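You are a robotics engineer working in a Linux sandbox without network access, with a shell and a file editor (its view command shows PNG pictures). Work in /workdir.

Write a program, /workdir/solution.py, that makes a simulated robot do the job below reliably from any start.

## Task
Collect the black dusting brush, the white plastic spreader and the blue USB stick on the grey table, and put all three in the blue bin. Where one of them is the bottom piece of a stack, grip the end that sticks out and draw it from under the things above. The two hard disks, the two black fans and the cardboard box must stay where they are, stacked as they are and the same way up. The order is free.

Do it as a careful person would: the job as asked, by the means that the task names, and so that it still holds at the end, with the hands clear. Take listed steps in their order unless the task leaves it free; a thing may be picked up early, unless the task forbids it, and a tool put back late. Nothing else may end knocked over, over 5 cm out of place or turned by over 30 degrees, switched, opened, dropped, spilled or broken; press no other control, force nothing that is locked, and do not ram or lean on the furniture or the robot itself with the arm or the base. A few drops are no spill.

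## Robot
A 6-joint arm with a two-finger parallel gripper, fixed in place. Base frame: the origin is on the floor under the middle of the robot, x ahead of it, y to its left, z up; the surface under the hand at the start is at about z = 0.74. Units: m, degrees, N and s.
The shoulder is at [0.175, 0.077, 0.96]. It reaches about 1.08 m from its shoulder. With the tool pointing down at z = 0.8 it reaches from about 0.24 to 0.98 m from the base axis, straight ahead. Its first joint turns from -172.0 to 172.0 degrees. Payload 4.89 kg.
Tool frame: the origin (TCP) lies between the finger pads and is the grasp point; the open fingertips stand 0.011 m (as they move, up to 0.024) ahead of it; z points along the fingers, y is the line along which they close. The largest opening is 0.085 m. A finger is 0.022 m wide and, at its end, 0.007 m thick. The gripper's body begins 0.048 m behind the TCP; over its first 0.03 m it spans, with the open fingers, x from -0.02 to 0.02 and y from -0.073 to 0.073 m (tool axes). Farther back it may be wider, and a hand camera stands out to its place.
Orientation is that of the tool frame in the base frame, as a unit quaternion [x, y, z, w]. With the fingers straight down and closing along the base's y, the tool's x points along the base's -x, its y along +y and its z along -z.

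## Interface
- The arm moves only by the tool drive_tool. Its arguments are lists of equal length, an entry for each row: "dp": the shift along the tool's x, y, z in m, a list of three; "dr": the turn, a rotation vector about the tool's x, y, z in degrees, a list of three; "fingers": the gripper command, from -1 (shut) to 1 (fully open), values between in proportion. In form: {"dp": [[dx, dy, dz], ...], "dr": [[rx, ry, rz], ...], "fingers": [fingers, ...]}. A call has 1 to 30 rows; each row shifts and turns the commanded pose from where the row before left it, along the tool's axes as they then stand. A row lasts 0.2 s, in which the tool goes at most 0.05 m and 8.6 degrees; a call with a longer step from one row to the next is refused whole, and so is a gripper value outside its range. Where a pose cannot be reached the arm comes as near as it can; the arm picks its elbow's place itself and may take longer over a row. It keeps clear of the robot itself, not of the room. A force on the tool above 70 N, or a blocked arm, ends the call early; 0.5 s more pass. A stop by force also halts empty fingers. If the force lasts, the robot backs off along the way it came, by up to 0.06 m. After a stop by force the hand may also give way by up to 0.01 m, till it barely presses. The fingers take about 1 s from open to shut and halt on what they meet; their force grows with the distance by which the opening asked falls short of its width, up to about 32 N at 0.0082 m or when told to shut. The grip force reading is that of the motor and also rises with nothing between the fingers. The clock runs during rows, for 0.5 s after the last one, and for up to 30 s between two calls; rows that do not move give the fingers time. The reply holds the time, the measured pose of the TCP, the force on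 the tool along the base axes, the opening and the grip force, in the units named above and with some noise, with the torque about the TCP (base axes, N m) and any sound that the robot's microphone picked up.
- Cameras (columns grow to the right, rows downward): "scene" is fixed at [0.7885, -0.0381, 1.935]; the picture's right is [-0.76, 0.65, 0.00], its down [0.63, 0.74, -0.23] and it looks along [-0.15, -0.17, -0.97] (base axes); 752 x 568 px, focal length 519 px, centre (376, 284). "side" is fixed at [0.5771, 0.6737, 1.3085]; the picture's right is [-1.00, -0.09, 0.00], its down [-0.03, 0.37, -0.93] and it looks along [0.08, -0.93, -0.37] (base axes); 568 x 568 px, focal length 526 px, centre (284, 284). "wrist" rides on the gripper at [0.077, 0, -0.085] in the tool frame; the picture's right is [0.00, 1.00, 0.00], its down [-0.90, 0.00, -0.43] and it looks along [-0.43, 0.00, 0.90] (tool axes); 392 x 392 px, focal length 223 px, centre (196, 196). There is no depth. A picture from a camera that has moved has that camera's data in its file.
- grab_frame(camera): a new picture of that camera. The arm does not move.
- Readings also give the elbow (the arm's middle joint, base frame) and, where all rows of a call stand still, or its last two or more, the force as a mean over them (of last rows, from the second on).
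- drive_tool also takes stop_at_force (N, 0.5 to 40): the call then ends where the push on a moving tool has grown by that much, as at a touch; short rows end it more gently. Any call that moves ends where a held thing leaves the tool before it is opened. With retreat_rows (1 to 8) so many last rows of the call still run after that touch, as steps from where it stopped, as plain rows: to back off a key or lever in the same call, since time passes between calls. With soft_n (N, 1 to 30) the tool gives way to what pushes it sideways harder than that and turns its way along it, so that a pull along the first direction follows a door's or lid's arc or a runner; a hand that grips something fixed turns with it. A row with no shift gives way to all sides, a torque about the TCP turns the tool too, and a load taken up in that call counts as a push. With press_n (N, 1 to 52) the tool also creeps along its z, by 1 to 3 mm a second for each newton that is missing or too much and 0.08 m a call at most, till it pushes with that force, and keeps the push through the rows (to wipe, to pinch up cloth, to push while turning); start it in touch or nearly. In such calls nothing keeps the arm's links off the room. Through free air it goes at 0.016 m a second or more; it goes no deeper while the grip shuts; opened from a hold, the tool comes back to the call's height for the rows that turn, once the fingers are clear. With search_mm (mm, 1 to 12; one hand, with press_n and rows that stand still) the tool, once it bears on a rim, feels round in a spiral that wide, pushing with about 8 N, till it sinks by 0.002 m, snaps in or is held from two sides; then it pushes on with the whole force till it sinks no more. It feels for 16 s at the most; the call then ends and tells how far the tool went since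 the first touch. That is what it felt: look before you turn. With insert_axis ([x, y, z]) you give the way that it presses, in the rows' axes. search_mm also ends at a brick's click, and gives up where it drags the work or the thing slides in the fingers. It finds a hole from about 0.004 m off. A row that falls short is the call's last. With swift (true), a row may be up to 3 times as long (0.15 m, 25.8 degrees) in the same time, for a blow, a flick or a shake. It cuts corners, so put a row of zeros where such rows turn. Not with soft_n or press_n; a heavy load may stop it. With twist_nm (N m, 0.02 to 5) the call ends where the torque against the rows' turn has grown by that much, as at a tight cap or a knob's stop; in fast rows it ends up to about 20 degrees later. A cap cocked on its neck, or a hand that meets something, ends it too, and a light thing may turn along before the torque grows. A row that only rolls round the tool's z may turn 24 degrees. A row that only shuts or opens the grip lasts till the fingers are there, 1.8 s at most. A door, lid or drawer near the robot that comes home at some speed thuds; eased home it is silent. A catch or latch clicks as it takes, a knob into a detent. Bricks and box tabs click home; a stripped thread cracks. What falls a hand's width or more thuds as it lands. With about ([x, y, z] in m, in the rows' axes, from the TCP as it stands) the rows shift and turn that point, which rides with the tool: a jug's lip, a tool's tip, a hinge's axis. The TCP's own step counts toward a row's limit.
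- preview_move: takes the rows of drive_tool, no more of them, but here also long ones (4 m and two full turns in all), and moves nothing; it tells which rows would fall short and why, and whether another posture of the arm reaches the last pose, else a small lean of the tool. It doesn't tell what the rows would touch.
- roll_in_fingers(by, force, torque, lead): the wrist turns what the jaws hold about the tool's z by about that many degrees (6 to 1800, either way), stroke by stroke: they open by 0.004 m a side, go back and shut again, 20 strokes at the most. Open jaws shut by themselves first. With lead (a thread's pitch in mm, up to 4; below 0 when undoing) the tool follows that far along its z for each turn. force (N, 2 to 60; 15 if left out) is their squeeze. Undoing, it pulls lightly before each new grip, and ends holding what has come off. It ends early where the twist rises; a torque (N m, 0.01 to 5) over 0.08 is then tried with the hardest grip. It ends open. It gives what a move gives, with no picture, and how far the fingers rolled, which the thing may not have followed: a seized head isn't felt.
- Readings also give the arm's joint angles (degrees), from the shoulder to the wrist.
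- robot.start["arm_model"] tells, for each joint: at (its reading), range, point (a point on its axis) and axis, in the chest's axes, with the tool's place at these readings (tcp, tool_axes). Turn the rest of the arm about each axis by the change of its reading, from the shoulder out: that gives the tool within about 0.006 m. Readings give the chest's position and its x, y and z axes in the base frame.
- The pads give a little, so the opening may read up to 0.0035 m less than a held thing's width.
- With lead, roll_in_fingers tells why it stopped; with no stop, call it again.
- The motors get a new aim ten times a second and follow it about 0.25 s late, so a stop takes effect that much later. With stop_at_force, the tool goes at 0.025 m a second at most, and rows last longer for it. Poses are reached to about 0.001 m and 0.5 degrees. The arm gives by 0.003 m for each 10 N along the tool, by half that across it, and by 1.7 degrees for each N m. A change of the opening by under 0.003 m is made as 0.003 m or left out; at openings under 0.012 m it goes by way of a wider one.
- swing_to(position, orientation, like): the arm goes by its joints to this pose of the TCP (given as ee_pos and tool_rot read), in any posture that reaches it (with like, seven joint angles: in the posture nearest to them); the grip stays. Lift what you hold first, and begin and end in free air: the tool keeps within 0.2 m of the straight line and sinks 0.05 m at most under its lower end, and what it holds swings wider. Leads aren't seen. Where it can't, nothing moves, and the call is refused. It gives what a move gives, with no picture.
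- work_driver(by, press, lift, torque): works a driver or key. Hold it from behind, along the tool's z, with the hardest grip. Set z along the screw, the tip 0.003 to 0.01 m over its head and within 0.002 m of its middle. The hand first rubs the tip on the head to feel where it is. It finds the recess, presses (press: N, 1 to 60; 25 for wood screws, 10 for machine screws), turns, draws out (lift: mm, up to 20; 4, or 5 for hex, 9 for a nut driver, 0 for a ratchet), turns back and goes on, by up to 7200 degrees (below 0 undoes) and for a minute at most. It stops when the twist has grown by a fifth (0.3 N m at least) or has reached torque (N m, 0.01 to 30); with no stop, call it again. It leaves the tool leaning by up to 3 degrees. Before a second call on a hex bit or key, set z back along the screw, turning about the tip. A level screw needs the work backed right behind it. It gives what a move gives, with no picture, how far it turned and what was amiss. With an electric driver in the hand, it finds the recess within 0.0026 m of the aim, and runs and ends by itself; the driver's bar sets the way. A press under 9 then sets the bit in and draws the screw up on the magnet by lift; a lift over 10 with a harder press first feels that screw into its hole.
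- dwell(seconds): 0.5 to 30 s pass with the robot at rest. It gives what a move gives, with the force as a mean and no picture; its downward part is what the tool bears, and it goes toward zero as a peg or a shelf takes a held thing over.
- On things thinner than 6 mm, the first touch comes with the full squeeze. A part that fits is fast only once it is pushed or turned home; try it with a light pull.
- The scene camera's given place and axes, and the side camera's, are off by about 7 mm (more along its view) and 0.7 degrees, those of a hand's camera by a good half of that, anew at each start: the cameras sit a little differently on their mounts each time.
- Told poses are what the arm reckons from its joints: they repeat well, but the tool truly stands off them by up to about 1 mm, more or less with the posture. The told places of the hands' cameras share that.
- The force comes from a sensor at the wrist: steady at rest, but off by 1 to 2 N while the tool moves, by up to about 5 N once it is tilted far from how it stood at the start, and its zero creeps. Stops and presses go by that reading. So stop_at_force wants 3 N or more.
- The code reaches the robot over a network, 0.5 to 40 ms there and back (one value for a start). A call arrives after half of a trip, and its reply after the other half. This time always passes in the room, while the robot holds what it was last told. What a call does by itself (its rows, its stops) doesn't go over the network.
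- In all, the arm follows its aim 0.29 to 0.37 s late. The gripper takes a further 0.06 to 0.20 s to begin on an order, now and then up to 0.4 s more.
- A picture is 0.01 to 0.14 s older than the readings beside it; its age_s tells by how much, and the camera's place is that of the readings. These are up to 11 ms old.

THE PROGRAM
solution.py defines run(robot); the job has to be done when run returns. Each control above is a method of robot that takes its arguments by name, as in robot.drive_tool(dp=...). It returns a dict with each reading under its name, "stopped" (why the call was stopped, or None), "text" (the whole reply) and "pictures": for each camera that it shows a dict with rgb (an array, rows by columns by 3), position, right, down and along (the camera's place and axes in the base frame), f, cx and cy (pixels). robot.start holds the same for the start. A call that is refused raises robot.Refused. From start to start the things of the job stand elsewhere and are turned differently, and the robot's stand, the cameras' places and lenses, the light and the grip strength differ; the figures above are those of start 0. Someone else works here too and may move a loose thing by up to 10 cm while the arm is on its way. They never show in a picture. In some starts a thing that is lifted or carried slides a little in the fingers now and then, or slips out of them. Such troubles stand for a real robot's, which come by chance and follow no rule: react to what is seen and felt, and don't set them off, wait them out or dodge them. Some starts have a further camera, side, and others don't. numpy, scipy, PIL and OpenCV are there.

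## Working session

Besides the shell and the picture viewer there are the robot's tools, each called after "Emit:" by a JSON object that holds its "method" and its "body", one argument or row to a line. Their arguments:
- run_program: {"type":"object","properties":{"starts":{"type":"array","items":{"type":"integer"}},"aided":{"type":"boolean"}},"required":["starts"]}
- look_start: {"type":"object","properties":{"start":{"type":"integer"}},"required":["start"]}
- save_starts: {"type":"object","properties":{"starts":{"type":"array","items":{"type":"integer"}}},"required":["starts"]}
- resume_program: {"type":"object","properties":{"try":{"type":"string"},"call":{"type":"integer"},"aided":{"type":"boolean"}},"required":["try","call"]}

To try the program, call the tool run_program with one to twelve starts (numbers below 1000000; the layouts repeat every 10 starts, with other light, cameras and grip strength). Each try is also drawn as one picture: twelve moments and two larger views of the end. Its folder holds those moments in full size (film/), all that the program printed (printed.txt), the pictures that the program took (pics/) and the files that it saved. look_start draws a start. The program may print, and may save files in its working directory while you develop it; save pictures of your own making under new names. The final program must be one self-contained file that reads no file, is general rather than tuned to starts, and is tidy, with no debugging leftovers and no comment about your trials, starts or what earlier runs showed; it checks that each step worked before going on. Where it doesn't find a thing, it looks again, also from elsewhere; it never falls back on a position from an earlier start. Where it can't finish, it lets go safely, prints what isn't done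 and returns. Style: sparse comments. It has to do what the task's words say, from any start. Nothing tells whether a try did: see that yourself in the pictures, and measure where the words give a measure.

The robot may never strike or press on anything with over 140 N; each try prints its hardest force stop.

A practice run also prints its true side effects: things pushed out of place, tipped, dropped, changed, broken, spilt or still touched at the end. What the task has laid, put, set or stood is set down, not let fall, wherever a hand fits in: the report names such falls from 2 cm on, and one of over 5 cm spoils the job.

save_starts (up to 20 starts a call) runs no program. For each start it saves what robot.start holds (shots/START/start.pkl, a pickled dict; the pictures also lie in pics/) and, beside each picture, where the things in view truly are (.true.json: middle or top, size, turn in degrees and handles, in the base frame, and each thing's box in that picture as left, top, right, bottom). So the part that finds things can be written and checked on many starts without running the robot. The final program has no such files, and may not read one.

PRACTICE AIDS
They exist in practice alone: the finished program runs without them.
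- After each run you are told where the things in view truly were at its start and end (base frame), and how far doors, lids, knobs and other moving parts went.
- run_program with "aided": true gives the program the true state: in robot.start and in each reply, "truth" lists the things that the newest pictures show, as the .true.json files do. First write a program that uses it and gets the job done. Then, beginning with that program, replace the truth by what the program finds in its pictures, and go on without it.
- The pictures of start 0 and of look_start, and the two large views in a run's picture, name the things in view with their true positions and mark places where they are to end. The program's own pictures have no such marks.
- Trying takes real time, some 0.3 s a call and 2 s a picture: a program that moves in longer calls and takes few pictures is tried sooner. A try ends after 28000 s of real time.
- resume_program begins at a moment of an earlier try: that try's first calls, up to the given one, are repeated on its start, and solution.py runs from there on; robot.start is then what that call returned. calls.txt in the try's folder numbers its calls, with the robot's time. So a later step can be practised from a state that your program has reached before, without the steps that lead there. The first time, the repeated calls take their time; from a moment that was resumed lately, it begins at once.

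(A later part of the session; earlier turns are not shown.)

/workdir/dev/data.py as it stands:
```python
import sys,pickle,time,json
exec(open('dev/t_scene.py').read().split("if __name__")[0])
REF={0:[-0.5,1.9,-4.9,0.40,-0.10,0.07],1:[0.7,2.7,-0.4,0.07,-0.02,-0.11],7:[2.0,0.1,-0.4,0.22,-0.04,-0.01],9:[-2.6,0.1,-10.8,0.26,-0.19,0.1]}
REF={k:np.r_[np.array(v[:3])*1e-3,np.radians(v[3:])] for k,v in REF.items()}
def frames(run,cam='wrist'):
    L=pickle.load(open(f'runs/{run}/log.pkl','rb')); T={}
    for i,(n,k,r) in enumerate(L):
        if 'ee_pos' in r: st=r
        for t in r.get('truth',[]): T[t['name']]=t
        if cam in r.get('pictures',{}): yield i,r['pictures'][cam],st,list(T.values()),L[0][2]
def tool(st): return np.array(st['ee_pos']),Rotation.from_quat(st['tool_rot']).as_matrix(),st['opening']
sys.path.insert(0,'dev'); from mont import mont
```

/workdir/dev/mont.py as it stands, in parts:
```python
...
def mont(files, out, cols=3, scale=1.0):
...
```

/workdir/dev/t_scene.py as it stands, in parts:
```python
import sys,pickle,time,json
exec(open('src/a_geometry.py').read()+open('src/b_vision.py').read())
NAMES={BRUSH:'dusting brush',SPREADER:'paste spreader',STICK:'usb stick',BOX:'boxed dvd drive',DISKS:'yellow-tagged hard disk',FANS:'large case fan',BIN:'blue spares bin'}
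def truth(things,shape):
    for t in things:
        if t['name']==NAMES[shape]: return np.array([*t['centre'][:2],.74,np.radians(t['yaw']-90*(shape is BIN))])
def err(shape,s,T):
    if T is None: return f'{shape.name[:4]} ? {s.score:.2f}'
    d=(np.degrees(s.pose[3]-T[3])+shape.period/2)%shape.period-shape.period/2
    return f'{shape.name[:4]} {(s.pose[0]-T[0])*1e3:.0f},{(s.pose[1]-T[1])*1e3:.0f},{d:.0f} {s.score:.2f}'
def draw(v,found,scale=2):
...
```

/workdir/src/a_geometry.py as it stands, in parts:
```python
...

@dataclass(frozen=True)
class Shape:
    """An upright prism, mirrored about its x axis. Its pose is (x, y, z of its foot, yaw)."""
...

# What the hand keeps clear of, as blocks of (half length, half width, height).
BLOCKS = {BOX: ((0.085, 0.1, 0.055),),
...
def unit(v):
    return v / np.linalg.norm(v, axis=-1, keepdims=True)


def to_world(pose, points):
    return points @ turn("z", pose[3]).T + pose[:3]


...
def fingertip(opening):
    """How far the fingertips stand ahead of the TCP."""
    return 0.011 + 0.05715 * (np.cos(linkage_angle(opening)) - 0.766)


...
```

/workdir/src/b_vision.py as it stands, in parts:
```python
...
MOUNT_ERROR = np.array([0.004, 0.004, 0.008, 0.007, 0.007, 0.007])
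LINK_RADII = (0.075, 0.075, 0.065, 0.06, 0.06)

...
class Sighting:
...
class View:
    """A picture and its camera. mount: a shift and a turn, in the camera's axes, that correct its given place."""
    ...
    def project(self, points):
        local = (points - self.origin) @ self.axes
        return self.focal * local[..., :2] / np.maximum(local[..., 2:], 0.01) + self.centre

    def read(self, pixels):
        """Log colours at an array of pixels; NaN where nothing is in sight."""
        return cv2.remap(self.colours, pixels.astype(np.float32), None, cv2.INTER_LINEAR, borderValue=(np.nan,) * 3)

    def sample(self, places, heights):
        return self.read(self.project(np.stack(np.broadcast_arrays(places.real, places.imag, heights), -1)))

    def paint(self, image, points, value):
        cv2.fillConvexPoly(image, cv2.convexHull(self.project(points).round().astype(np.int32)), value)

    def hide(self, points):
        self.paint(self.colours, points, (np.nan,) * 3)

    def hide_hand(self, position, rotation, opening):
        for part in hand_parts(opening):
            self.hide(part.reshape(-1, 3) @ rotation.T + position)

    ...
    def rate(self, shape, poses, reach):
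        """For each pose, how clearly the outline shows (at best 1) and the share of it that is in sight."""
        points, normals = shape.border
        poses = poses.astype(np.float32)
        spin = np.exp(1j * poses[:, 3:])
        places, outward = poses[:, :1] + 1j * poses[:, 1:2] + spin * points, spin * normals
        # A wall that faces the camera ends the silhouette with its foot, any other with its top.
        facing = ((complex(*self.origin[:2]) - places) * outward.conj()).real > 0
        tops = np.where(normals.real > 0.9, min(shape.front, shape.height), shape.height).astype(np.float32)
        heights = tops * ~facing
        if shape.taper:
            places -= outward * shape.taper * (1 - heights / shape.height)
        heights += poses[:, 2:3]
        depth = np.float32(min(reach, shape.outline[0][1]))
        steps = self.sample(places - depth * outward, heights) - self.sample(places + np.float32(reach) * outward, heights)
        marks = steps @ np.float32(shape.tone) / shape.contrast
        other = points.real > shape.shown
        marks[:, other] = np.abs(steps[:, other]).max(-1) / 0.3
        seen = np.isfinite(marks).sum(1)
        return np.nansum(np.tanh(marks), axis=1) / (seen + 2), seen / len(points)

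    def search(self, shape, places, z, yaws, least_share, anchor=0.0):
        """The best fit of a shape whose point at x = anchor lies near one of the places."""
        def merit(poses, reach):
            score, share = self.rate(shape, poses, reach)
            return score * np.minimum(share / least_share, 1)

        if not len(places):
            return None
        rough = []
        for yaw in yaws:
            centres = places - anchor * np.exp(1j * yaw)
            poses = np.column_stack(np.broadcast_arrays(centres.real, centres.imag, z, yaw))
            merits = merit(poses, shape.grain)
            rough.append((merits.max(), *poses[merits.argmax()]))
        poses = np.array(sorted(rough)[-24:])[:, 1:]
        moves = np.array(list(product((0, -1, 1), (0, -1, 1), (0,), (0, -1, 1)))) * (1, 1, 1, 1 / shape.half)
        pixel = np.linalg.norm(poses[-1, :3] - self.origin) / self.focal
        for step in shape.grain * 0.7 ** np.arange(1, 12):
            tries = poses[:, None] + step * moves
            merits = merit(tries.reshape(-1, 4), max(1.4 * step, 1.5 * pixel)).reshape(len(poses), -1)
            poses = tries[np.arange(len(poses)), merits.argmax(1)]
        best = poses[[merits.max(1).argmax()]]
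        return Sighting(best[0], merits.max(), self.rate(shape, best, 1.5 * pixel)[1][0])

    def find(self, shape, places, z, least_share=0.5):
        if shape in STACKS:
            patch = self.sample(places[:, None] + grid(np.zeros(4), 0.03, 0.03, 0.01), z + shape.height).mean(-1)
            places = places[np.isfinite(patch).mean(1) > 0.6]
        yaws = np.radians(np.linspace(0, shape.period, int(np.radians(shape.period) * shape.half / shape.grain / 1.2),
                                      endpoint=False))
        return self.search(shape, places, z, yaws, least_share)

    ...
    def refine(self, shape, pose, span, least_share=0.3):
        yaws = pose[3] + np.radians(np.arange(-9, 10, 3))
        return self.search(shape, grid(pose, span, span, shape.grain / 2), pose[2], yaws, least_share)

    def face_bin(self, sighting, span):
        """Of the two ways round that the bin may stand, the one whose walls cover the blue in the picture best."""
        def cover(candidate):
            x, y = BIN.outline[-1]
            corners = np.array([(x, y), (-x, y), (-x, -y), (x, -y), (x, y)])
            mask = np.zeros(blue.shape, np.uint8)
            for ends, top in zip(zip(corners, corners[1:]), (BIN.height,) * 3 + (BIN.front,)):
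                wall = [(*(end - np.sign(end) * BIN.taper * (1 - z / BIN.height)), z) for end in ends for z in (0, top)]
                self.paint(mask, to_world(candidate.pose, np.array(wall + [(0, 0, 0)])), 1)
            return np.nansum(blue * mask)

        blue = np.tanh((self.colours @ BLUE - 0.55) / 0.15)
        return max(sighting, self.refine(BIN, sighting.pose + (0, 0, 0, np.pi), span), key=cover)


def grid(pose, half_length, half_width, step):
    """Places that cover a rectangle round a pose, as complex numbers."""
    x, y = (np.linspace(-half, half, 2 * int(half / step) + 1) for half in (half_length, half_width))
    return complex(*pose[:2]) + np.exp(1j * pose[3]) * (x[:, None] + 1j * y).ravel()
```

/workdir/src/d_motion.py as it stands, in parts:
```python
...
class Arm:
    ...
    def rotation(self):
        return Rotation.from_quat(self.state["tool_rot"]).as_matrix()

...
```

View /tmp/m.png

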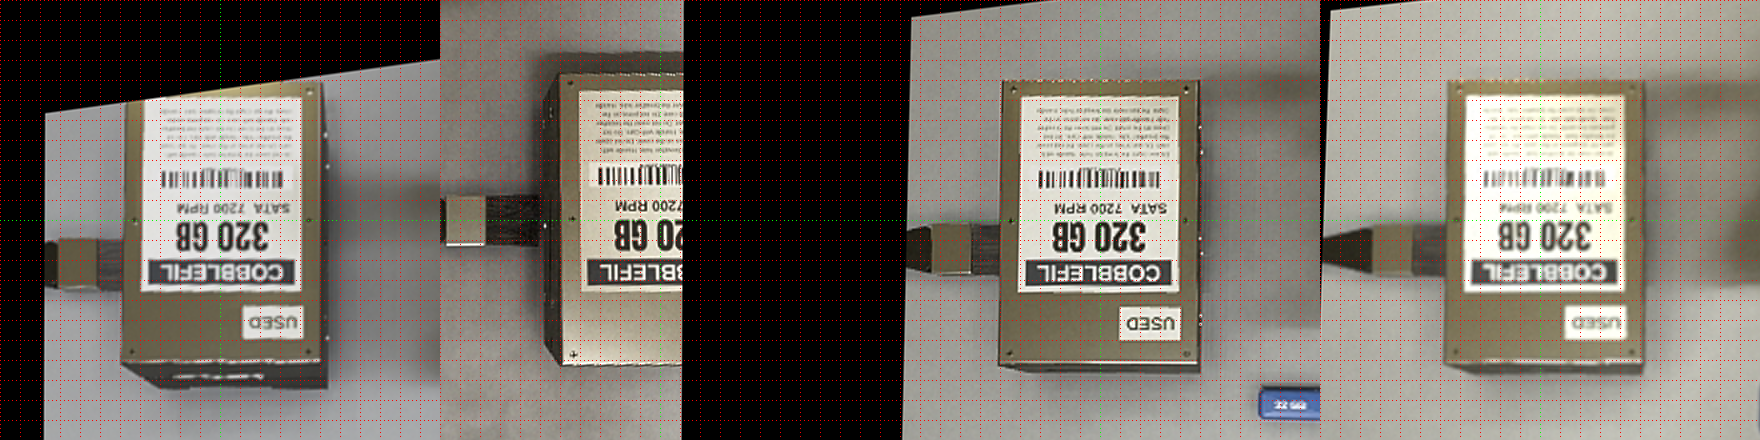

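```bash
cd /workdir && python - <<'E'
s=open('src/a_geometry.py').read()
a=s.index('@dataclass(frozen=True)\nclass Shape'); b=s.index('# What the hand keeps clear of')
new='''def polygon_border(corners, spacing):
    """Points along a counter-clockwise polygon and their outward normals, as complex numbers."""
    points, normals = [], []
    for corner, edge in zip(corners, np.roll(corners, -1) - corners):
        count = max(round(abs(edge) / spacing), 3) if abs(edge) > 0.006 else 0
        points += [corner + edge * (i + 1) / (count + 1) for i in range(count)]
        normals += [-1j * edge / abs(edge)] * count
    return np.array([points, normals], np.complex64)


@dataclass(frozen=True)
class Shape:
    """An upright prism, mirrored about its x axis. Its pose is (x, y, z of its foot, yaw)."""
    name: str
    outline: tuple              # (x, half width) from end to end
    height: float
    tone: tuple                 # weights of log red, green and blue that make it stand out
    contrast: float             # a clear step in that tone
    grain: float                # step of a search for it
    period: int = 360           # degrees after which it looks the same
    shown: float = np.inf       # x up to which it has that tone
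    front: float = np.inf       # height of the wall at its +x end, if that is lower
    taper: float = 0.0          # by which its foot stands in from its top
    labels: tuple = ()          # (x0, x1, y0, y1) of patches on its top that show better than its outline

    @property
    def half(self):
        return self.outline[-1][0]

    def half_width(self, x):
        return np.interp(x, *np.transpose(self.outline))

    def points(self):
        xs = np.linspace(-self.half, self.half, 9)
        return np.array([(x, s * self.half_width(x), z) for x in xs for s in (-1, 1) for z in (0, self.height)])

    @cached_property
    def border(self):
        """Points on the edges that it is known by, their normals, and the heights of the foot and the top there."""
        if self.labels:
            patches = [np.array([x0, x1, x1, x0]) + 1j * np.array([y0, y0, y1, y1]) for x0, x1, y0, y1 in self.labels]
            points, normals = np.hstack([polygon_border(corners, 0.01) for corners in patches])
            return points, normals, np.float32(self.height), np.float32(self.height)
        side = np.array([complex(x, -y) for x, y in self.outline])
        corners = np.concatenate([side, side[::-1].conj()])
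        points, normals = polygon_border(corners, np.abs(np.roll(corners, 1) - corners).sum() / 44)
        tops = np.where(normals.real > 0.9, min(self.front, self.height), self.height)
        return points, normals, np.float32(0), tops.astype(np.float32)


@dataclass(frozen=True)
class Thing(Shape):
    """A flat thing to be collected; its x axis runs from its free end to its head."""
    grips: tuple = ()           # places along x for the fingers, the best first
    width: float = 0.0          # between the fingers


def oblong(length, width):
    return (-length / 2, width / 2), (length / 2, width / 2)


BLUE, ORANGE, DARK, LIGHT = (-1.0, 0.0, 1.0), (1.0, 0.0, -1.0), (0.0, -0.3, -0.7), (0.0, 0.3, 0.7)
TABLE = Shape("table", oblong(1.2, 0.695), 0.0, BLUE, 0.12, 0.03, period=180)
BIN = Shape("bin", oblong(0.229, 0.145), 0.125, BLUE, 0.28, 0.01, front=0.066, taper=0.004)
BOX = Shape("box", oblong(0.17, 0.2), 0.055, ORANGE, 0.25, 0.012, period=180)
FANS = Shape("fans", oblong(0.119, 0.119), 0.025, DARK, 0.45, 0.01, period=90)
DISKS = Shape("disks", oblong(0.102, 0.147), 0.052, LIGHT, 0.15, 0.005,
              labels=((-0.04, 0.04, -0.02, 0.062), (0.011, 0.041, -0.059, -0.043)))
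STACKS = (BOX, FANS, DISKS)

BRUSH = Thing("dusting brush", ((-0.0775, 0.005), (-0.013, 0.0068), (0.018, 0.0148), (0.0775, 0.016)), 0.008,
              DARK, 0.5, 0.003, shown=0.017, grips=(-0.028, -0.045, -0.06), width=0.021)
SPREADER = Thing("spreader", ((-0.041, 0.004), (0.0189, 0.004), (0.019, 0.008), (0.041, 0.008)), 0.005,
                 (1.0, 0.3, -0.3), 0.13, 0.002, grips=(-0.017, -0.028, -0.003), width=0.008)
STICK = Thing("USB stick", ((-0.029, 0.009), (0.0149, 0.009), (0.015, 0.0062), (0.029, 0.0062)), 0.009,
              BLUE, 0.35, 0.003, shown=0.0149, grips=(-0.009, -0.018, 0.002), width=0.018)

'''
s=s[:a]+new+s[b:]
open('src/a_geometry.py','w').write(s)
s=open('src/b_vision.py').read()
s=s.replace('points, normals = shape.border','points, normals, foot, top = shape.border')
s=s.replace('''        tops = np.where(normals.real > 0.9, min(shape.front, shape.height), shape.height).astype(np.float32)
        heights = tops * ~facing
''','''        heights = np.where(facing, foot, top)
''')
s=s.replace('''            places = places[np.isfinite(patch).mean(1) > 0.6]
''','''            pattern = np.nan_to_num(np.abs(np.diff(patch)).clip(0, 0.3)).mean(1)
            places = places[np.argsort(-pattern)[:500]] if shape.labels else places[np.isfinite(patch).mean(1) > 0.6]
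''')
open('src/b_vision.py','w').write(s)
E
python dev/t_scene.py $(seq 0 19)
```

```text
0 tab 0.84/0.89 0.6s | bin 10,4,-1 0.94 | box 12,13,-1 0.85 | fans 11,9,-0 0.94 | disk 7,9,-0 0.96 | 3.3s | dust 5,5,-2 0.90 | spre 10,7,0 0.93 | USB  9,12,-0 0.87 4.2s
1 tab 0.74/0.86 0.5s | bin 5,-1,1 0.92 | box 8,-5,0 0.86 | fans 3,-1,-1 0.94 | disk 6,-1,2 0.95 | 2.7s | dust 2,-1,0 0.90 | spre 0,-1,-1 0.93 | USB  4,-2,0 0.87 3.6s
2 tab 0.61/0.86 0.5s | bin -16,3,-1 0.87 | box -29,5,-1 0.88 | fans -24,5,-0 0.89 | disk -24,2,-1 0.95 | 2.7s | dust -22,5,-1 0.89 | spre -25,6,-0 0.93 | USB  -27,4,1 0.83 3.6s
3 tab 0.72/1.00 0.5s | bin 3,1,0 0.76 | box 5,-6,0 0.85 | fans 9,-9,0 0.82 | disk 3,-2,1 0.95 | 2.6s | dust 0,-2,1 0.90 | spre -0,1,-0 0.92 | USB  3,-5,4 0.80 3.4s
4 tab 0.69/0.84 0.5s | bin -6,-8,0 0.84 | box -7,-7,-1 0.85 | fans 2,-13,-0 0.73 | disk -7,-8,-1 0.95 | 2.7s | dust -9,-10,-1 0.87 | spre -5,-7,-0 0.93 | USB  -7,-8,4 0.78 3.6s
5 tab 0.80/0.93 0.5s | bin -2,-10,1 0.94 | box 6,-16,1 0.87 | fans 2,-13,0 0.88 | disk 5,-10,1 0.88 | 2.6s | dust 1,-13,0 0.89 | spre 1,-14,2 0.93 | USB  3,-15,0 0.86 3.4s
6 tab 0.79/0.73 0.5s | bin 17,16,0 0.74 | box 21,16,1 0.85 | fans 25,9,-1 0.77 | disk 18,16,-0 0.96 | 2.6s | dust 16,15,-1 0.88 | spre 17,16,1 0.93 | USB  20,16,2 0.86 3.5s
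7 tab 0.74/0.86 0.5s | bin -1,12,1 0.78 | box -15,5,-0 0.85 | fans -11,8,-0 0.80 | disk -13,5,-1 0.93 | 2.7s | dust -12,7,-1 0.89 | spre -12,9,-0 0.93 | USB  -16,8,-2 0.76 3.6s
8 tab 0.54/0.98 0.6s | bin -17,16,1 0.83 | box -19,31,1 0.73 | fans -15,24,1 0.89 | disk -17,24,0 0.95 | 2.8s | dust -18,22,-0 0.89 | spre -14,21,2 0.93 | USB  -16,28,3 0.83 3.7s
9 tab 0.84/0.73 0.5s | bin 10,-14,0 0.79 | box 8,-14,-0 0.86 | fans 5,-12,-0 0.85 | disk 7,-13,-0 0.96 | 2.8s | dust 4,-14,-0 0.90 | spre 4,-12,-0 0.93 | USB  5,-12,-0 0.84 3.7s
10 tab 0.80/0.98 0.5s | bin 10,-18,-0 0.93 | box 12,-15,-1 0.86 | fans 18,-21,-2 0.80 | disk 8,-14,-1 0.95 | 2.6s | dust 8,-18,0 0.89 | spre 9,-15,-0 0.93 | USB  10,-13,0 0.88 3.5s
11 tab 0.74/0.82 0.5s | bin -7,-16,0 0.86 | box -2,-12,0 0.81 | fans -0,-15,0 0.85 | disk -1,-13,-2 0.84 | 2.7s | dust -3,-14,-1 0.90 | spre -3,-16,-1 0.93 | USB  -1,-11,-2 0.77 3.5s
12 tab 0.66/0.82 0.6s | bin -1,4,0 0.77 | box -9,-3,0 0.88 | fans -8,-2,-0 0.82 | disk -9,-5,-0 0.91 | 2.7s | dust -8,-1,-0 0.93 | spre -11,-1,-0 0.93 | USB  -10,-2,-2 0.83 3.6s
13 tab 0.77/0.91 0.5s | bin 16,8,1 0.93 | box 17,2,-1 0.87 | fans 12,4,-0 0.93 | disk 14,3,1 0.96 | 2.6s | dust 14,4,-0 0.90 | spre 12,4,0 0.93 | USB  13,2,2 0.85 3.4s
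14 tab 0.65/0.73 0.5s | bin -0,27,179 0.74 | box 13,11,1 0.83 | fans 12,7,-1 0.80 | disk 11,11,0 0.92 | 2.7s | dust 9,11,-0 0.89 | spre 10,9,0 0.93 | USB  644,498,-178 0.83 3.5s
15 tab 0.71/0.86 0.5s | bin 2,-10,-1 0.78 | box 4,-9,0 0.89 | fans 5,-9,0 0.81 | disk 4,-7,0 0.94 | 2.7s | dust 3,-7,-1 0.88 | spre 4,-7,1 0.93 | USB  2,-8,-1 0.77 3.6s
16 tab 0.71/0.59 0.5s | bin -2,-8,0 0.94 | box -3,-6,-1 0.85 | fans -2,-6,-0 0.81 | disk -3,-5,-0 0.96 | 2.7s | dust -5,-6,-0 0.92 | spre -5,-7,-0 0.93 | USB  -5,-5,-2 0.89 3.6s
17 tab 0.68/0.77 0.5s | bin 6,4,-0 0.82 | box 3,-2,1 0.82 | fans 4,-3,1 0.81 | disk 3,-3,-2 0.82 | 2.7s | dust 3,-2,-1 0.89 | spre 3,-2,0 0.93 | USB  3,-1,-1 0.74 3.6s
18 tab 0.64/0.70 0.5s | bin 1,-1,1 0.69 | box 7,6,-0 0.85 | fans 4,2,1 0.87 | disk 5,4,0 0.96 | 2.8s | dust 2,3,-0 0.89 | spre 4,1,1 0.93 | USB  5,3,1 0.90 3.7s
19 tab 0.64/0.70 0.5s | bin -1,32,-0 0.84 | box 8,31,0 0.82 | fans 5,27,-0 0.77 | disk 3,28,-0 0.95 | 2.8s | dust 2,28,-1 0.89 | spre 2,28,1 0.93 | USB  6,30,7 0.81 3.7s
```

```bash
cd /workdir && cat > /tmp/b.py <<'E'
exec(open('dev/data.py').read())
ims=[]
for n in (14,18,6,3,12,7):
    st=pickle.load(open(f'shots/{n}/start.pkl','rb')); tr=json.load(open(f'shots/{n}/pics/000_scene.true.json'))['things']
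    v=View(st['pictures']['scene'],np.zeros(6)); b=truth(tr,BIN); s=v.refine(BIN,b,.04); u=v.project(s.pose[:3]+[0,0,.06])
    im=draw(v,{},3)
    pts,nor,foot,top=BIN.border; sp=np.exp(1j*s.pose[3]); pl=complex(*s.pose[:2])+sp*pts; ow=sp*nor
    fa=((complex(*v.origin[:2])-pl)*ow.conj()).real>0; h=np.where(fa,foot,top); pl=pl-ow*BIN.taper*(1-h/.125); h=h+.74
    m=np.tanh((v.sample((pl-.0035*ow)[None],h[None])-v.sample((pl+.0035*ow)[None],h[None]))[0]@BLUE/.28)
    for q,k in zip(v.project(np.c_[pl.real,pl.imag,h]),m): cv2.circle(im,tuple(((q+.5)*3).astype(int).tolist()),2,(0,255,0) if k>.7 else (255,0,0),-1)
    ims.append(cv2.getRectSubPix(im,(520,520),tuple(map(float,u*3))))
mont(ims,'/tmp/m.png',3,1)
E
python /tmp/b.py
```

```text
(no output)
```

View /tmp/m.png

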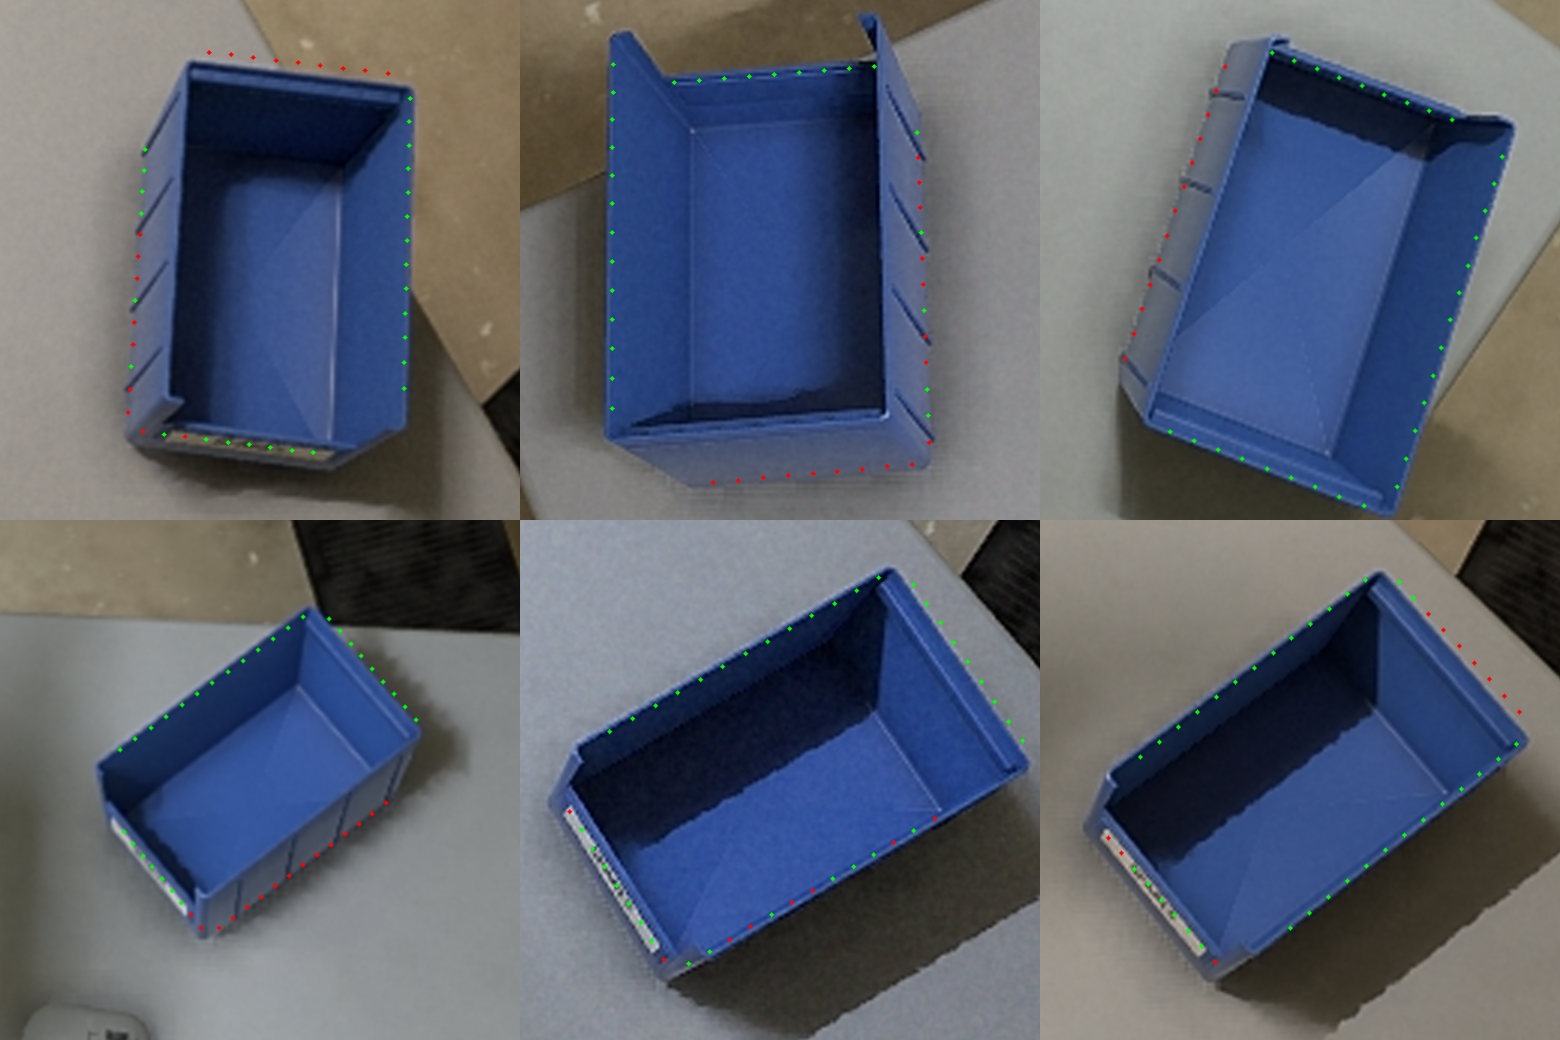

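```bash
cd /workdir && python - <<'E'
s=open('src/a_geometry.py').read()
s=s.replace('''    front: float = np.inf       # height of the wall at its +x end, if that is lower
    taper: float = 0.0          # by which its foot stands in from its top
''','''    front: float = 0.0          # of an open box, which is known by its rim: the height of its low +x end
''')
s=s.replace('''        tops = np.where(normals.real > 0.9, min(self.front, self.height), self.height)
        return points, normals, np.float32(0), tops.astype(np.float32)
''','''        if self.front:
            rim = np.where(normals.real > 0.9, self.front, self.height).astype(np.float32)
            return points, normals, rim, rim
        return points, normals, np.float32(0), np.float32(self.height)
''')
s=s.replace('oblong(0.229, 0.145), 0.125, BLUE, 0.28, 0.01, front=0.066, taper=0.004)','oblong(0.228, 0.145), 0.125, BLUE, 0.28, 0.008, front=0.066)')
open('src/a_geometry.py','w').write(s)
s=open('src/b_vision.py').read()
s=s.replace('''        heights = np.where(facing, foot, top)
        if shape.taper:
            places -= outward * shape.taper * (1 - heights / shape.height)
        heights += poses[:, 2:3]
''','''        heights = poses[:, 2:3] + np.where(facing, foot, top)
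''')
a=s.index('        """Of the two ways round'); b=s.index('        blue = np.tanh')
s=s[:a]+'''        """Of the two ways round that the bin may stand, the one whose mouth covers the blue in the picture best."""
        def cover(candidate):
            pixels = self.project(to_world(candidate.pose, mouth)).round().astype(np.int32)
            return np.nansum(blue * cv2.fillPoly(np.zeros(blue.shape, np.uint8), [pixels], 1))

        x, y = BIN.outline[-1]
        side = np.array([(-x, y, BIN.height), (x, y, BIN.height), (x, y, BIN.front)])
        mouth = np.concatenate([side, side[::-1] * (1, -1, 1)])
'''+s[b:]
s=s.replace('''    def paint(self, image, points, value):
        cv2.fillConvexPoly(image, cv2.convexHull(self.project(points).round().astype(np.int32)), value)

    def hide(self, points):
        self.paint(self.colours, points, (np.nan,) * 3)
''','''    def hide(self, points):
        cv2.fillConvexPoly(self.colours, cv2.convexHull(self.project(points).round().astype(np.int32)), (np.nan,) * 3)
''')
s=s.replace('- 0.55) / 0.15','- 0.65) / 0.2')
open('src/b_vision.py','w').write(s)
E
python dev/t_scene.py $(seq 0 19) | cut -d'|' -f1,2,3,8
```

```text
0 tab 0.84/0.89 0.5s | bin 10,3,-1 0.95 | box 12,13,-1 0.85 | spre 10,7,0 0.93 
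1 tab 0.74/0.86 0.5s | bin 0,5,1 0.88 | box 8,-5,0 0.86 | spre 0,-1,-1 0.93 
2 tab 0.61/0.86 0.5s | bin -15,3,-0 0.86 | box -29,5,-1 0.88 | spre -25,6,-0 0.93 
3 tab 0.72/1.00 0.5s | bin -2,2,-0 0.91 | box 5,-6,0 0.85 | spre -0,1,-0 0.92 
4 tab 0.69/0.84 0.5s | bin -4,-10,-1 0.91 | box -7,-7,-1 0.85 | spre -5,-7,-0 0.93 
5 tab 0.80/0.93 0.5s | bin -2,-11,1 0.94 | box 6,-16,1 0.87 | spre 1,-14,2 0.93 
6 tab 0.79/0.73 0.5s | bin 18,15,0 0.86 | box 21,16,1 0.85 | spre 17,16,1 0.93 
7 tab 0.74/0.86 0.5s | bin -7,5,-0 0.90 | box -15,5,-0 0.85 | spre -12,9,-0 0.93 
8 tab 0.54/0.98 0.5s | bin -18,15,1 0.88 | box -19,31,1 0.73 | spre -14,21,2 0.93 
9 tab 0.84/0.73 0.5s | bin 5,-10,0 0.89 | box 8,-14,-0 0.86 | spre 4,-12,-0 0.93 
10 tab 0.80/0.98 0.5s | bin 25,-15,-179 0.84 | box 12,-15,-1 0.86 | spre 9,-15,-0 0.93 
11 tab 0.74/0.82 0.5s | bin -5,-17,1 0.88 | box -2,-12,0 0.81 | spre -3,-16,-1 0.93 
12 tab 0.66/0.82 0.5s | bin -6,-0,-0 0.90 | box -9,-3,0 0.88 | spre -11,-1,-0 0.93 
13 tab 0.77/0.91 0.5s | bin 14,3,1 0.92 | box 17,2,-1 0.87 | spre 12,4,0 0.93 
14 tab 0.65/0.73 0.5s | bin 5,8,1 0.91 | box 13,11,1 0.83 | spre 10,9,0 0.93 
15 tab 0.71/0.86 0.5s | bin 3,-12,-1 0.85 | box 4,-9,0 0.89 | spre 4,-7,1 0.93 
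16 tab 0.71/0.59 0.5s | bin -1,-9,0 0.94 | box -3,-6,-1 0.85 | spre -5,-7,-0 0.93 
17 tab 0.68/0.77 0.5s | bin 3,-3,-0 0.92 | box 3,-2,1 0.82 | spre 3,-2,0 0.93 
18 tab 0.64/0.70 0.5s | bin 2,-0,0 0.78 | box 7,6,-0 0.85 | spre 4,1,1 0.93 
19 tab 0.64/0.70 0.5s | bin -1,24,-0 0.89 | box 8,31,0 0.82 | spre 2,28,1 0.93 
```

```bash
cd /workdir && cat > /tmp/b.py <<'E'
exec(open('dev/data.py').read())
ims=[]
for n in (0,1,7,9):
    c=0
    for i,p,st,T,s0 in frames(f'005_start{n}'):
        P,R,o=tool(st)
        if o>.08 and i and c<1:
            c+=1; v=View(p,REF[n]); y,z=o/2,fingertip(o)
            path=np.array([(-0.011,y,z-0.03),(-0.011,y,z),(0.011,y,z),(0.011,y+0.0075,z),(0.011,y+0.0135,z-0.008),(0.011,y+0.0135,z-0.03)])
            im=cv2.resize((255*(p['rgb']/255)**.6).astype(np.uint8),None,fx=4,fy=4,interpolation=cv2.INTER_CUBIC)
            for s in (1,-1):
                u=(v.project(path*(1,s,1)@R.T+P)+.5)*4-.5
                cv2.polylines(im,[np.round(u*16).astype(np.int32)],False,(255,0,0),1,cv2.LINE_AA,4)
            ims.append(np.hstack([im[860:1360,200:560],im[860:1360,1010:1370]])); print(o,z)
mont(ims,'/tmp/m.png',2,1)
E
python /tmp/b.py
```

```text
0.0853 0.010882539751072156
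0.0853 0.010882539751072156
0.0851 0.010966810969435367
0.0852 0.010924724276192526
```

View /tmp/m.png

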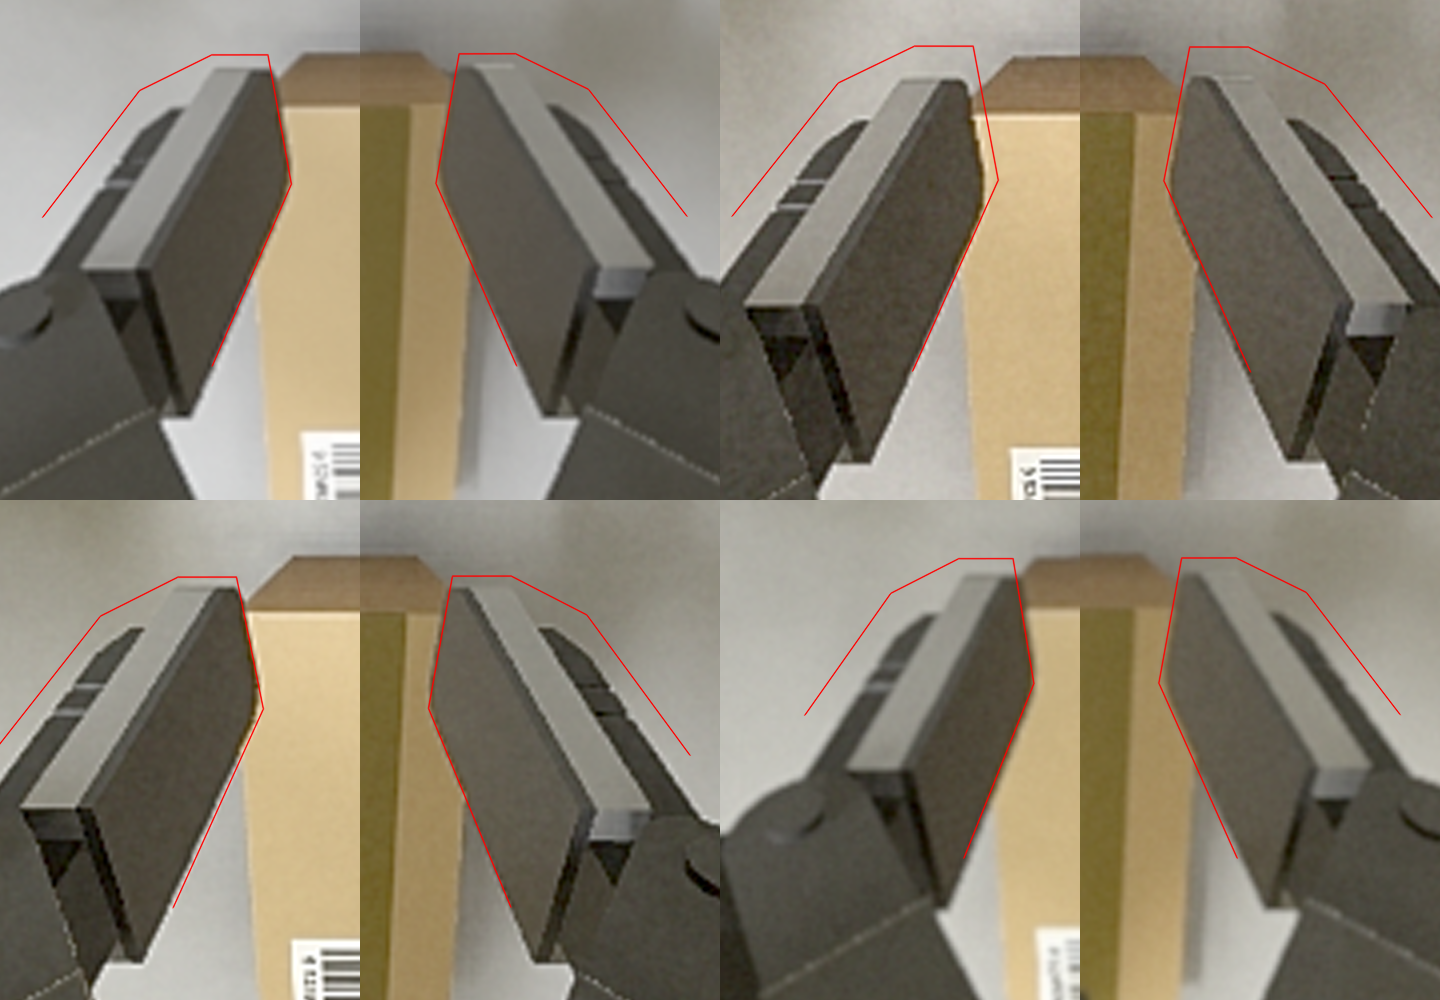

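```bash
cd /workdir && cat >> src/b_vision.py <<'E'


def calibrate_on_pads(view, position, rotation, opening):
    """The hand camera's mount at which the open jaws' dark pads fit the picture, and how clearly they show."""
    y, z = opening / 2, fingertip(opening) - PAD_SET_BACK
    path = np.array([(-0.011, y, z - 0.036), (-0.011, y, z), (0.011, y, z), (0.011, y + PAD_THICK, z),
                     (0.011, y + PAD_THICK, z - 0.036)])
    edges = np.stack([path[[0, 1, 3]], path[[1, 2, 4]]])
    edges = np.concatenate([edges, edges[::-1] * (1, -1, 1)], axis=1) @ rotation.T + position
    along = unit(np.diff(view.project(edges), axis=0))
    outward = np.tile(along[0, :, ::-1] * (1, -1), (12, 1))
    local = (np.linspace(*edges, 16)[2:-2].reshape(-1, 3) - view.origin) @ view.axes

    def merit(mounts, reach):
        points = (local - mounts[:, None, :3]) @ Rotation.from_rotvec(mounts[:, 3:]).as_matrix()
        pixels = view.focal * points[..., :2] / points[..., 2:] + view.centre
        steps = (np.exp(view.read(pixels + reach * outward)) - np.exp(view.read(pixels - reach * outward))).mean(-1)
        return np.nan_to_num(np.tanh(steps / 60)).mean(1) - 0.002 * ((mounts / MOUNT_ERROR) ** 2).sum(1)

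    shifts = np.array(list(product(np.linspace(-3, 3, 19), repeat=3))) * MOUNT_ERROR[:3]
    tries = np.hstack([shifts, 0 * shifts])
    mount = tries[merit(tries, 3).argmax()]
    moves = np.array(list(product((0, -1, 1), repeat=6))) * MOUNT_ERROR
    for step in 0.3 * 0.85 ** np.arange(20):
        tries = mount + step * moves
        merits = merit(tries, max(1.0, 8 * step))
        mount = tries[merits.argmax()]
    return mount, merits.max()
E
sed -i 's/^LINK_RADII/PAD_THICK, PAD_SET_BACK = 0.0013, 0.0\nLINK_RADII/' src/b_vision.py
cat > /tmp/b.py <<'E'
exec(open('dev/data.py').read())
f=lambda m:np.r_[np.round(m[:3]*1e3,1),np.round(np.degrees(m[3:]),2)]
np.set_printoptions(suppress=True)
for n in (0,1,7,9):
    print('ref',f(REF[n]))
    for i,p,st,T,s0 in frames(f'005_start{n}'):
        P,R,o=tool(st)
        if o>.08:
            m,s=calibrate_on_pads(View(p,np.zeros(6)),P,R,o); print('   ',f(m),i,round(s,2))
E
python /tmp/b.py
```

```text
ref [-0.5   1.9  -4.9   0.4  -0.1   0.07]
    [-1.3   1.3  -5.8   0.16  0.18  0.01] 0 0.74
    [-1.3   1.3  -5.3  -0.04  0.17  0.02] 4 0.66
    [-1.3   2.5  -4.7   0.2   0.05  0.04] 29 0.71
    [ 0.    1.3  -5.3   0.06 -0.13 -0.01] 46 0.76
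    [-1.3   1.2  -5.1  -0.15  0.04  0.13] 71 0.75
    [-0.1   2.4  -4.9   0.19 -0.09  0.12] 95 0.38
ref [ 0.7   2.7  -0.4   0.07 -0.02 -0.11]
    [ 0.    1.3   2.7  -0.11  0.    0.5 ] 0 0.72
    [ 1.3   1.3   1.9   0.18 -0.04  0.12] 4 0.72
    [ 1.3   1.2   1.6  -0.1  -0.08  0.3 ] 29 0.71
    [ 0.    1.2   2.    0.   -0.2   0.34] 56 0.81
    [-1.3  -0.3   3.3  -0.2   0.08 -0.69] 79 0.48
ref [ 2.    0.1  -0.4   0.22 -0.04 -0.01]
    [ 1.3  -0.2  -0.9   0.32  0.   -0.11] 0 0.78
    [ 1.3   0.3  -0.6  -0.13  0.27 -0.28] 4 0.71
    [ 1.3   0.2  -0.4  -0.17  0.31 -0.33] 15 0.65
    [ 1.3   0.2  -0.2  -0.08  0.3  -0.2 ] 42 0.67
    [ 2.7  -1.2  -0.5  -0.11 -0.29  0.09] 69 0.82
    [ 1.5  -0.3   0.7  -0.22  0.45 -0.05] 92 0.63
ref [ -2.6    0.1  -10.8    0.26  -0.19   0.1 ]
    [ -2.7   -0.3  -10.1   -0.04   0.17  -0.03] 0 0.74
    [ -4.    -1.3  -10.8   -0.23   0.14  -0.04] 4 0.6
    [ -4.    -1.3  -10.8   -0.06   0.18  -0.09] 15 0.59
    [ -4.    -1.   -11.3    0.05   0.15  -0.04] 39 0.69
    [ -2.8   -1.1  -11.1   -0.05  -0.21   0.06] 51 0.69
    [ -4.    -0.9  -11.4    0.27   0.19  -0.15] 77 0.7
    [ -4.    -1.9  -10.1    0.08   0.3    0.25] 100 0.29
```

```bash
cd /workdir && python - <<'E'
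s=open('src/b_vision.py').read()
a=s.index('    def merit(mounts, reach):')
s=s[:a]+'''    shift = np.zeros(3)
    moves = np.array(list(product(range(-5, 6), repeat=3))) * (1, 1, 2)
    for step, reach in ((0.0022, 3.5), (0.0006, 2.0), (0.00015, 1.2)):
        shifts = shift + step * moves
        points = local - shifts[:, None]
        pixels = view.focal * points[..., :2] / points[..., 2:] + view.centre
        rises = (np.exp(view.read(pixels + reach * outward)) - np.exp(view.read(pixels - reach * outward))).mean(-1)
        merits = np.nan_to_num(np.tanh(rises / 60)).mean(1)
        shift = shifts[merits.argmax()]
    return np.append(shift, np.zeros(3)), merits.max()
'''
s=s.replace('PAD_THICK, PAD_SET_BACK = 0.0013, 0.0','PAD_THICK = 0.0013').replace(' - PAD_SET_BACK','')
open('src/b_vision.py','w').write(s)
E
python /tmp/b.py | cut -c1-70; cat > /tmp/c.py <<'E'
exec(open('dev/data.py').read())
for n in range(20):
    st=pickle.load(open(f'shots/{n}/start.pkl','rb')); m,s=calibrate_on_pads(View(st['pictures']['wrist'],np.zeros(6)),*tool(st)); print(n,np.round(m[:3]*1e3,1),round(s,2),end=' | ')
E
python /tmp/c.py
```

```text
ref [-0.5   1.9  -4.9   0.4  -0.1   0.07]
    [-1.   0.9 -5.6  0.   0.   0. ] 0 0.76
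    [-1.   1.3 -5.3  0.   0.   0. ] 4 0.7
    [-1.3  2.2 -4.7  0.   0.   0. ] 29 0.74
    [-0.3  1.2 -5.3  0.   0.   0. ] 46 0.79
    [-1.3  1.6 -5.3  0.   0.   0. ] 71 0.78
    [-0.4  2.2 -5.   0.   0.   0. ] 95 0.4
ref [ 0.7   2.7  -0.4   0.07 -0.02 -0.11]
    [-0.4  1.8  2.   0.   0.   0. ] 0 0.72
    [1.2 1.  2.  0.  0.  0. ] 4 0.74
    [0.9 1.3 1.8 0.  0.  0. ] 29 0.73
    [-0.7  1.2  2.1  0.   0.   0. ] 56 0.83
    [-0.6  0.4  2.6  0.   0.   0. ] 79 0.49
ref [ 2.    0.1  -0.4   0.22 -0.04 -0.01]
    [ 1.5 -0.7 -0.6  0.   0.   0. ] 0 0.8
    [ 2.2  0.3 -0.3  0.   0.   0. ] 4 0.73
    [ 2.2  0.4 -0.3  0.   0.   0. ] 15 0.67
    [2.2 0.2 0.  0.  0.  0. ] 42 0.69
    [ 2.1 -0.9 -0.6  0.   0.   0. ] 69 0.84
    [ 2.4  0.4 -0.3  0.   0.   0. ] 92 0.65
ref [ -2.6    0.1  -10.8    0.26  -0.19   0.1 ]
    [ -2.2   0.  -10.6   0.    0.    0. ] 0 0.78
    [ -3.6  -0.7 -11.2   0.    0.    0. ] 4 0.65
    [ -3.5  -1.2 -10.9   0.    0.    0. ] 15 0.64
    [ -3.6  -1.  -11.4   0.    0.    0. ] 39 0.73
    [ -3.4  -1.  -11.1   0.    0.    0. ] 51 0.73
    [ -3.5  -1.5 -11.2   0.    0.    0. ] 77 0.75
    [ -3.6  -1.6 -10.9   0.    0.    0. ] 100 0.32
0 [-1.   0.9 -5.6] 0.76 | 1 [-0.4  1.8  2. ] 0.72 | 2 [ 1.5 -4.7 -3.5] 0.73 | 3 [-4.1  1.5 -6.2] 0.76 | 4 [-0.2  2.6  4.1] 0.81 | 5 [-2.5  2.4  9.4] 0.69 | 6 [-1.9  0.6  3.5] 0.78 | 7 [ 1.5 -0.7 -0.6] 0.8 | 8 [ 3.1  3.8 -2. ] 0.61 | 9 [ -2.2   0.  -10.6] 0.78 | 10 [  3.    0.9 -17.6] 0.76 | 11 [-1.2  4.6  2.6] 0.74 | 12 [-3.6  3.8  1.8] 0.8 | 13 [ 1.9  3.1 -4.4] 0.73 | 14 [0.7 1.5 3.2] 0.72 | 15 [-0.7  0.2  9.4] 0.71 | 16 [2.5 3.6 2.6] 0.77 | 17 [-0.7 -3.8  2.3] 0.78 | 18 [ 7.5 -0.2 -9.6] 0.5 | 19 [ 0.6 -1.3  0. ] 0.69 | 
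```

```bash
cd /workdir && python - <<'E'
s=open('src/b_vision.py').read()
a=s.index('    def search(self'); b=s.index('    def find(self')
s=s[:a]+'''    def finest_reach(self, pose):
        return max(1.5 * np.linalg.norm(pose[:3] - self.origin) / self.focal, 0.0016)

    def judge(self, shape, pose):
        score, share = self.rate(shape, pose[None], self.finest_reach(pose))
        return Sighting(pose, score[0], share[0])

    def search(self, shape, places, z, yaws, least_share, anchor=0.0, near=None):
        """The best fit of a shape whose point at x = anchor lies about at one of the places."""
        def merit(poses, reach):
            score, share = self.rate(shape, poses, reach)
            strayed = 0 if near is None else 2 * offset(shape, poses, near)
            return score * np.minimum(share / least_share, 1) - strayed

        rough = []
        for yaw in yaws:
            centres = places - anchor * np.exp(1j * yaw)
            poses = np.column_stack(np.broadcast_arrays(centres.real, centres.imag, z, yaw))
            merits = merit(poses, max(shape.grain, self.finest_reach(poses[0])))
            rough.append((merits.max(), *poses[merits.argmax()]))
        poses = np.array(sorted(rough)[-24:])[:, 1:]
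        moves = np.array(list(product((0, -1, 1), (0, -1, 1), (0,), (0, -1, 1)))) * (1, 1, 1, 1 / shape.half)
        for step in shape.grain * 0.7 ** np.arange(1, 12):
            tries = poses[:, None] + step * moves
            merits = merit(tries.reshape(-1, 4), max(1.4 * step, self.finest_reach(poses[-1]))).reshape(len(poses), -1)
            poses = tries[np.arange(len(poses)), merits.argmax(1)]
        best = self.judge(shape, poses[merits.max(1).argmax()])
        best.score *= min(best.share / least_share, 1)
        return best

'''+s[b:]
s=s.replace("pose[2], yaws, least_share)","pose[2], yaws, least_share, near=pose)")
s=s.replace('''def grid(''','''def offset(shape, poses, other):
    """About how far a shape's ends move between poses."""
    return np.linalg.norm(poses[..., :3] - other[:3], axis=-1) + shape.half * np.abs(np.sin((poses[..., 3] - other[3]) / 2))


def grid(''')
open('src/b_vision.py','w').write(s)
E
cat > dev/t_track.py <<'E'
exec(open('dev/data.py').read())
rng=np.random.default_rng(0); out={sh:[] for sh in (BIN,)+STACKS}
for run in sys.argv[1:]:
    mount=None
    for i,p,st,T,s0 in frames(run):
        P,R,o=tool(st)
        if mount is None: mount,_=calibrate_on_pads(View(p,np.zeros(6)),P,R,o)
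        if P[2]<.92: continue
        v=View(p,mount); v.hide_hand(P,R,o)
        for sh in out:
            t=truth(T,sh)
            if t is None or v.judge(sh,t).share<.25: continue
            pr=t+[*rng.uniform(-.015,.015,2),0,rng.normal()*.02]
            s=v.refine(sh,pr,.03)
            e=err(sh,s,t)[5:].strip()+f'/{s.share:.2f}'
            if sh is BIN:
                a=v.face_bin(s,.05); b=v.face_bin(v.refine(sh,pr+[0,0,0,np.pi],.03),.05)
                e+=''.join('F' if np.cos(x.pose[3]-t[3])<0 else '' for x in (a,b))
            out[sh].append(f'[{run[-1]}.{i}] '+e)
for sh in out: print(sh.name,' '.join(out[sh]))
E
python dev/t_track.py 005_start{0,1,7,9}
```

```text
bin 
box 
fans 
disks 
```

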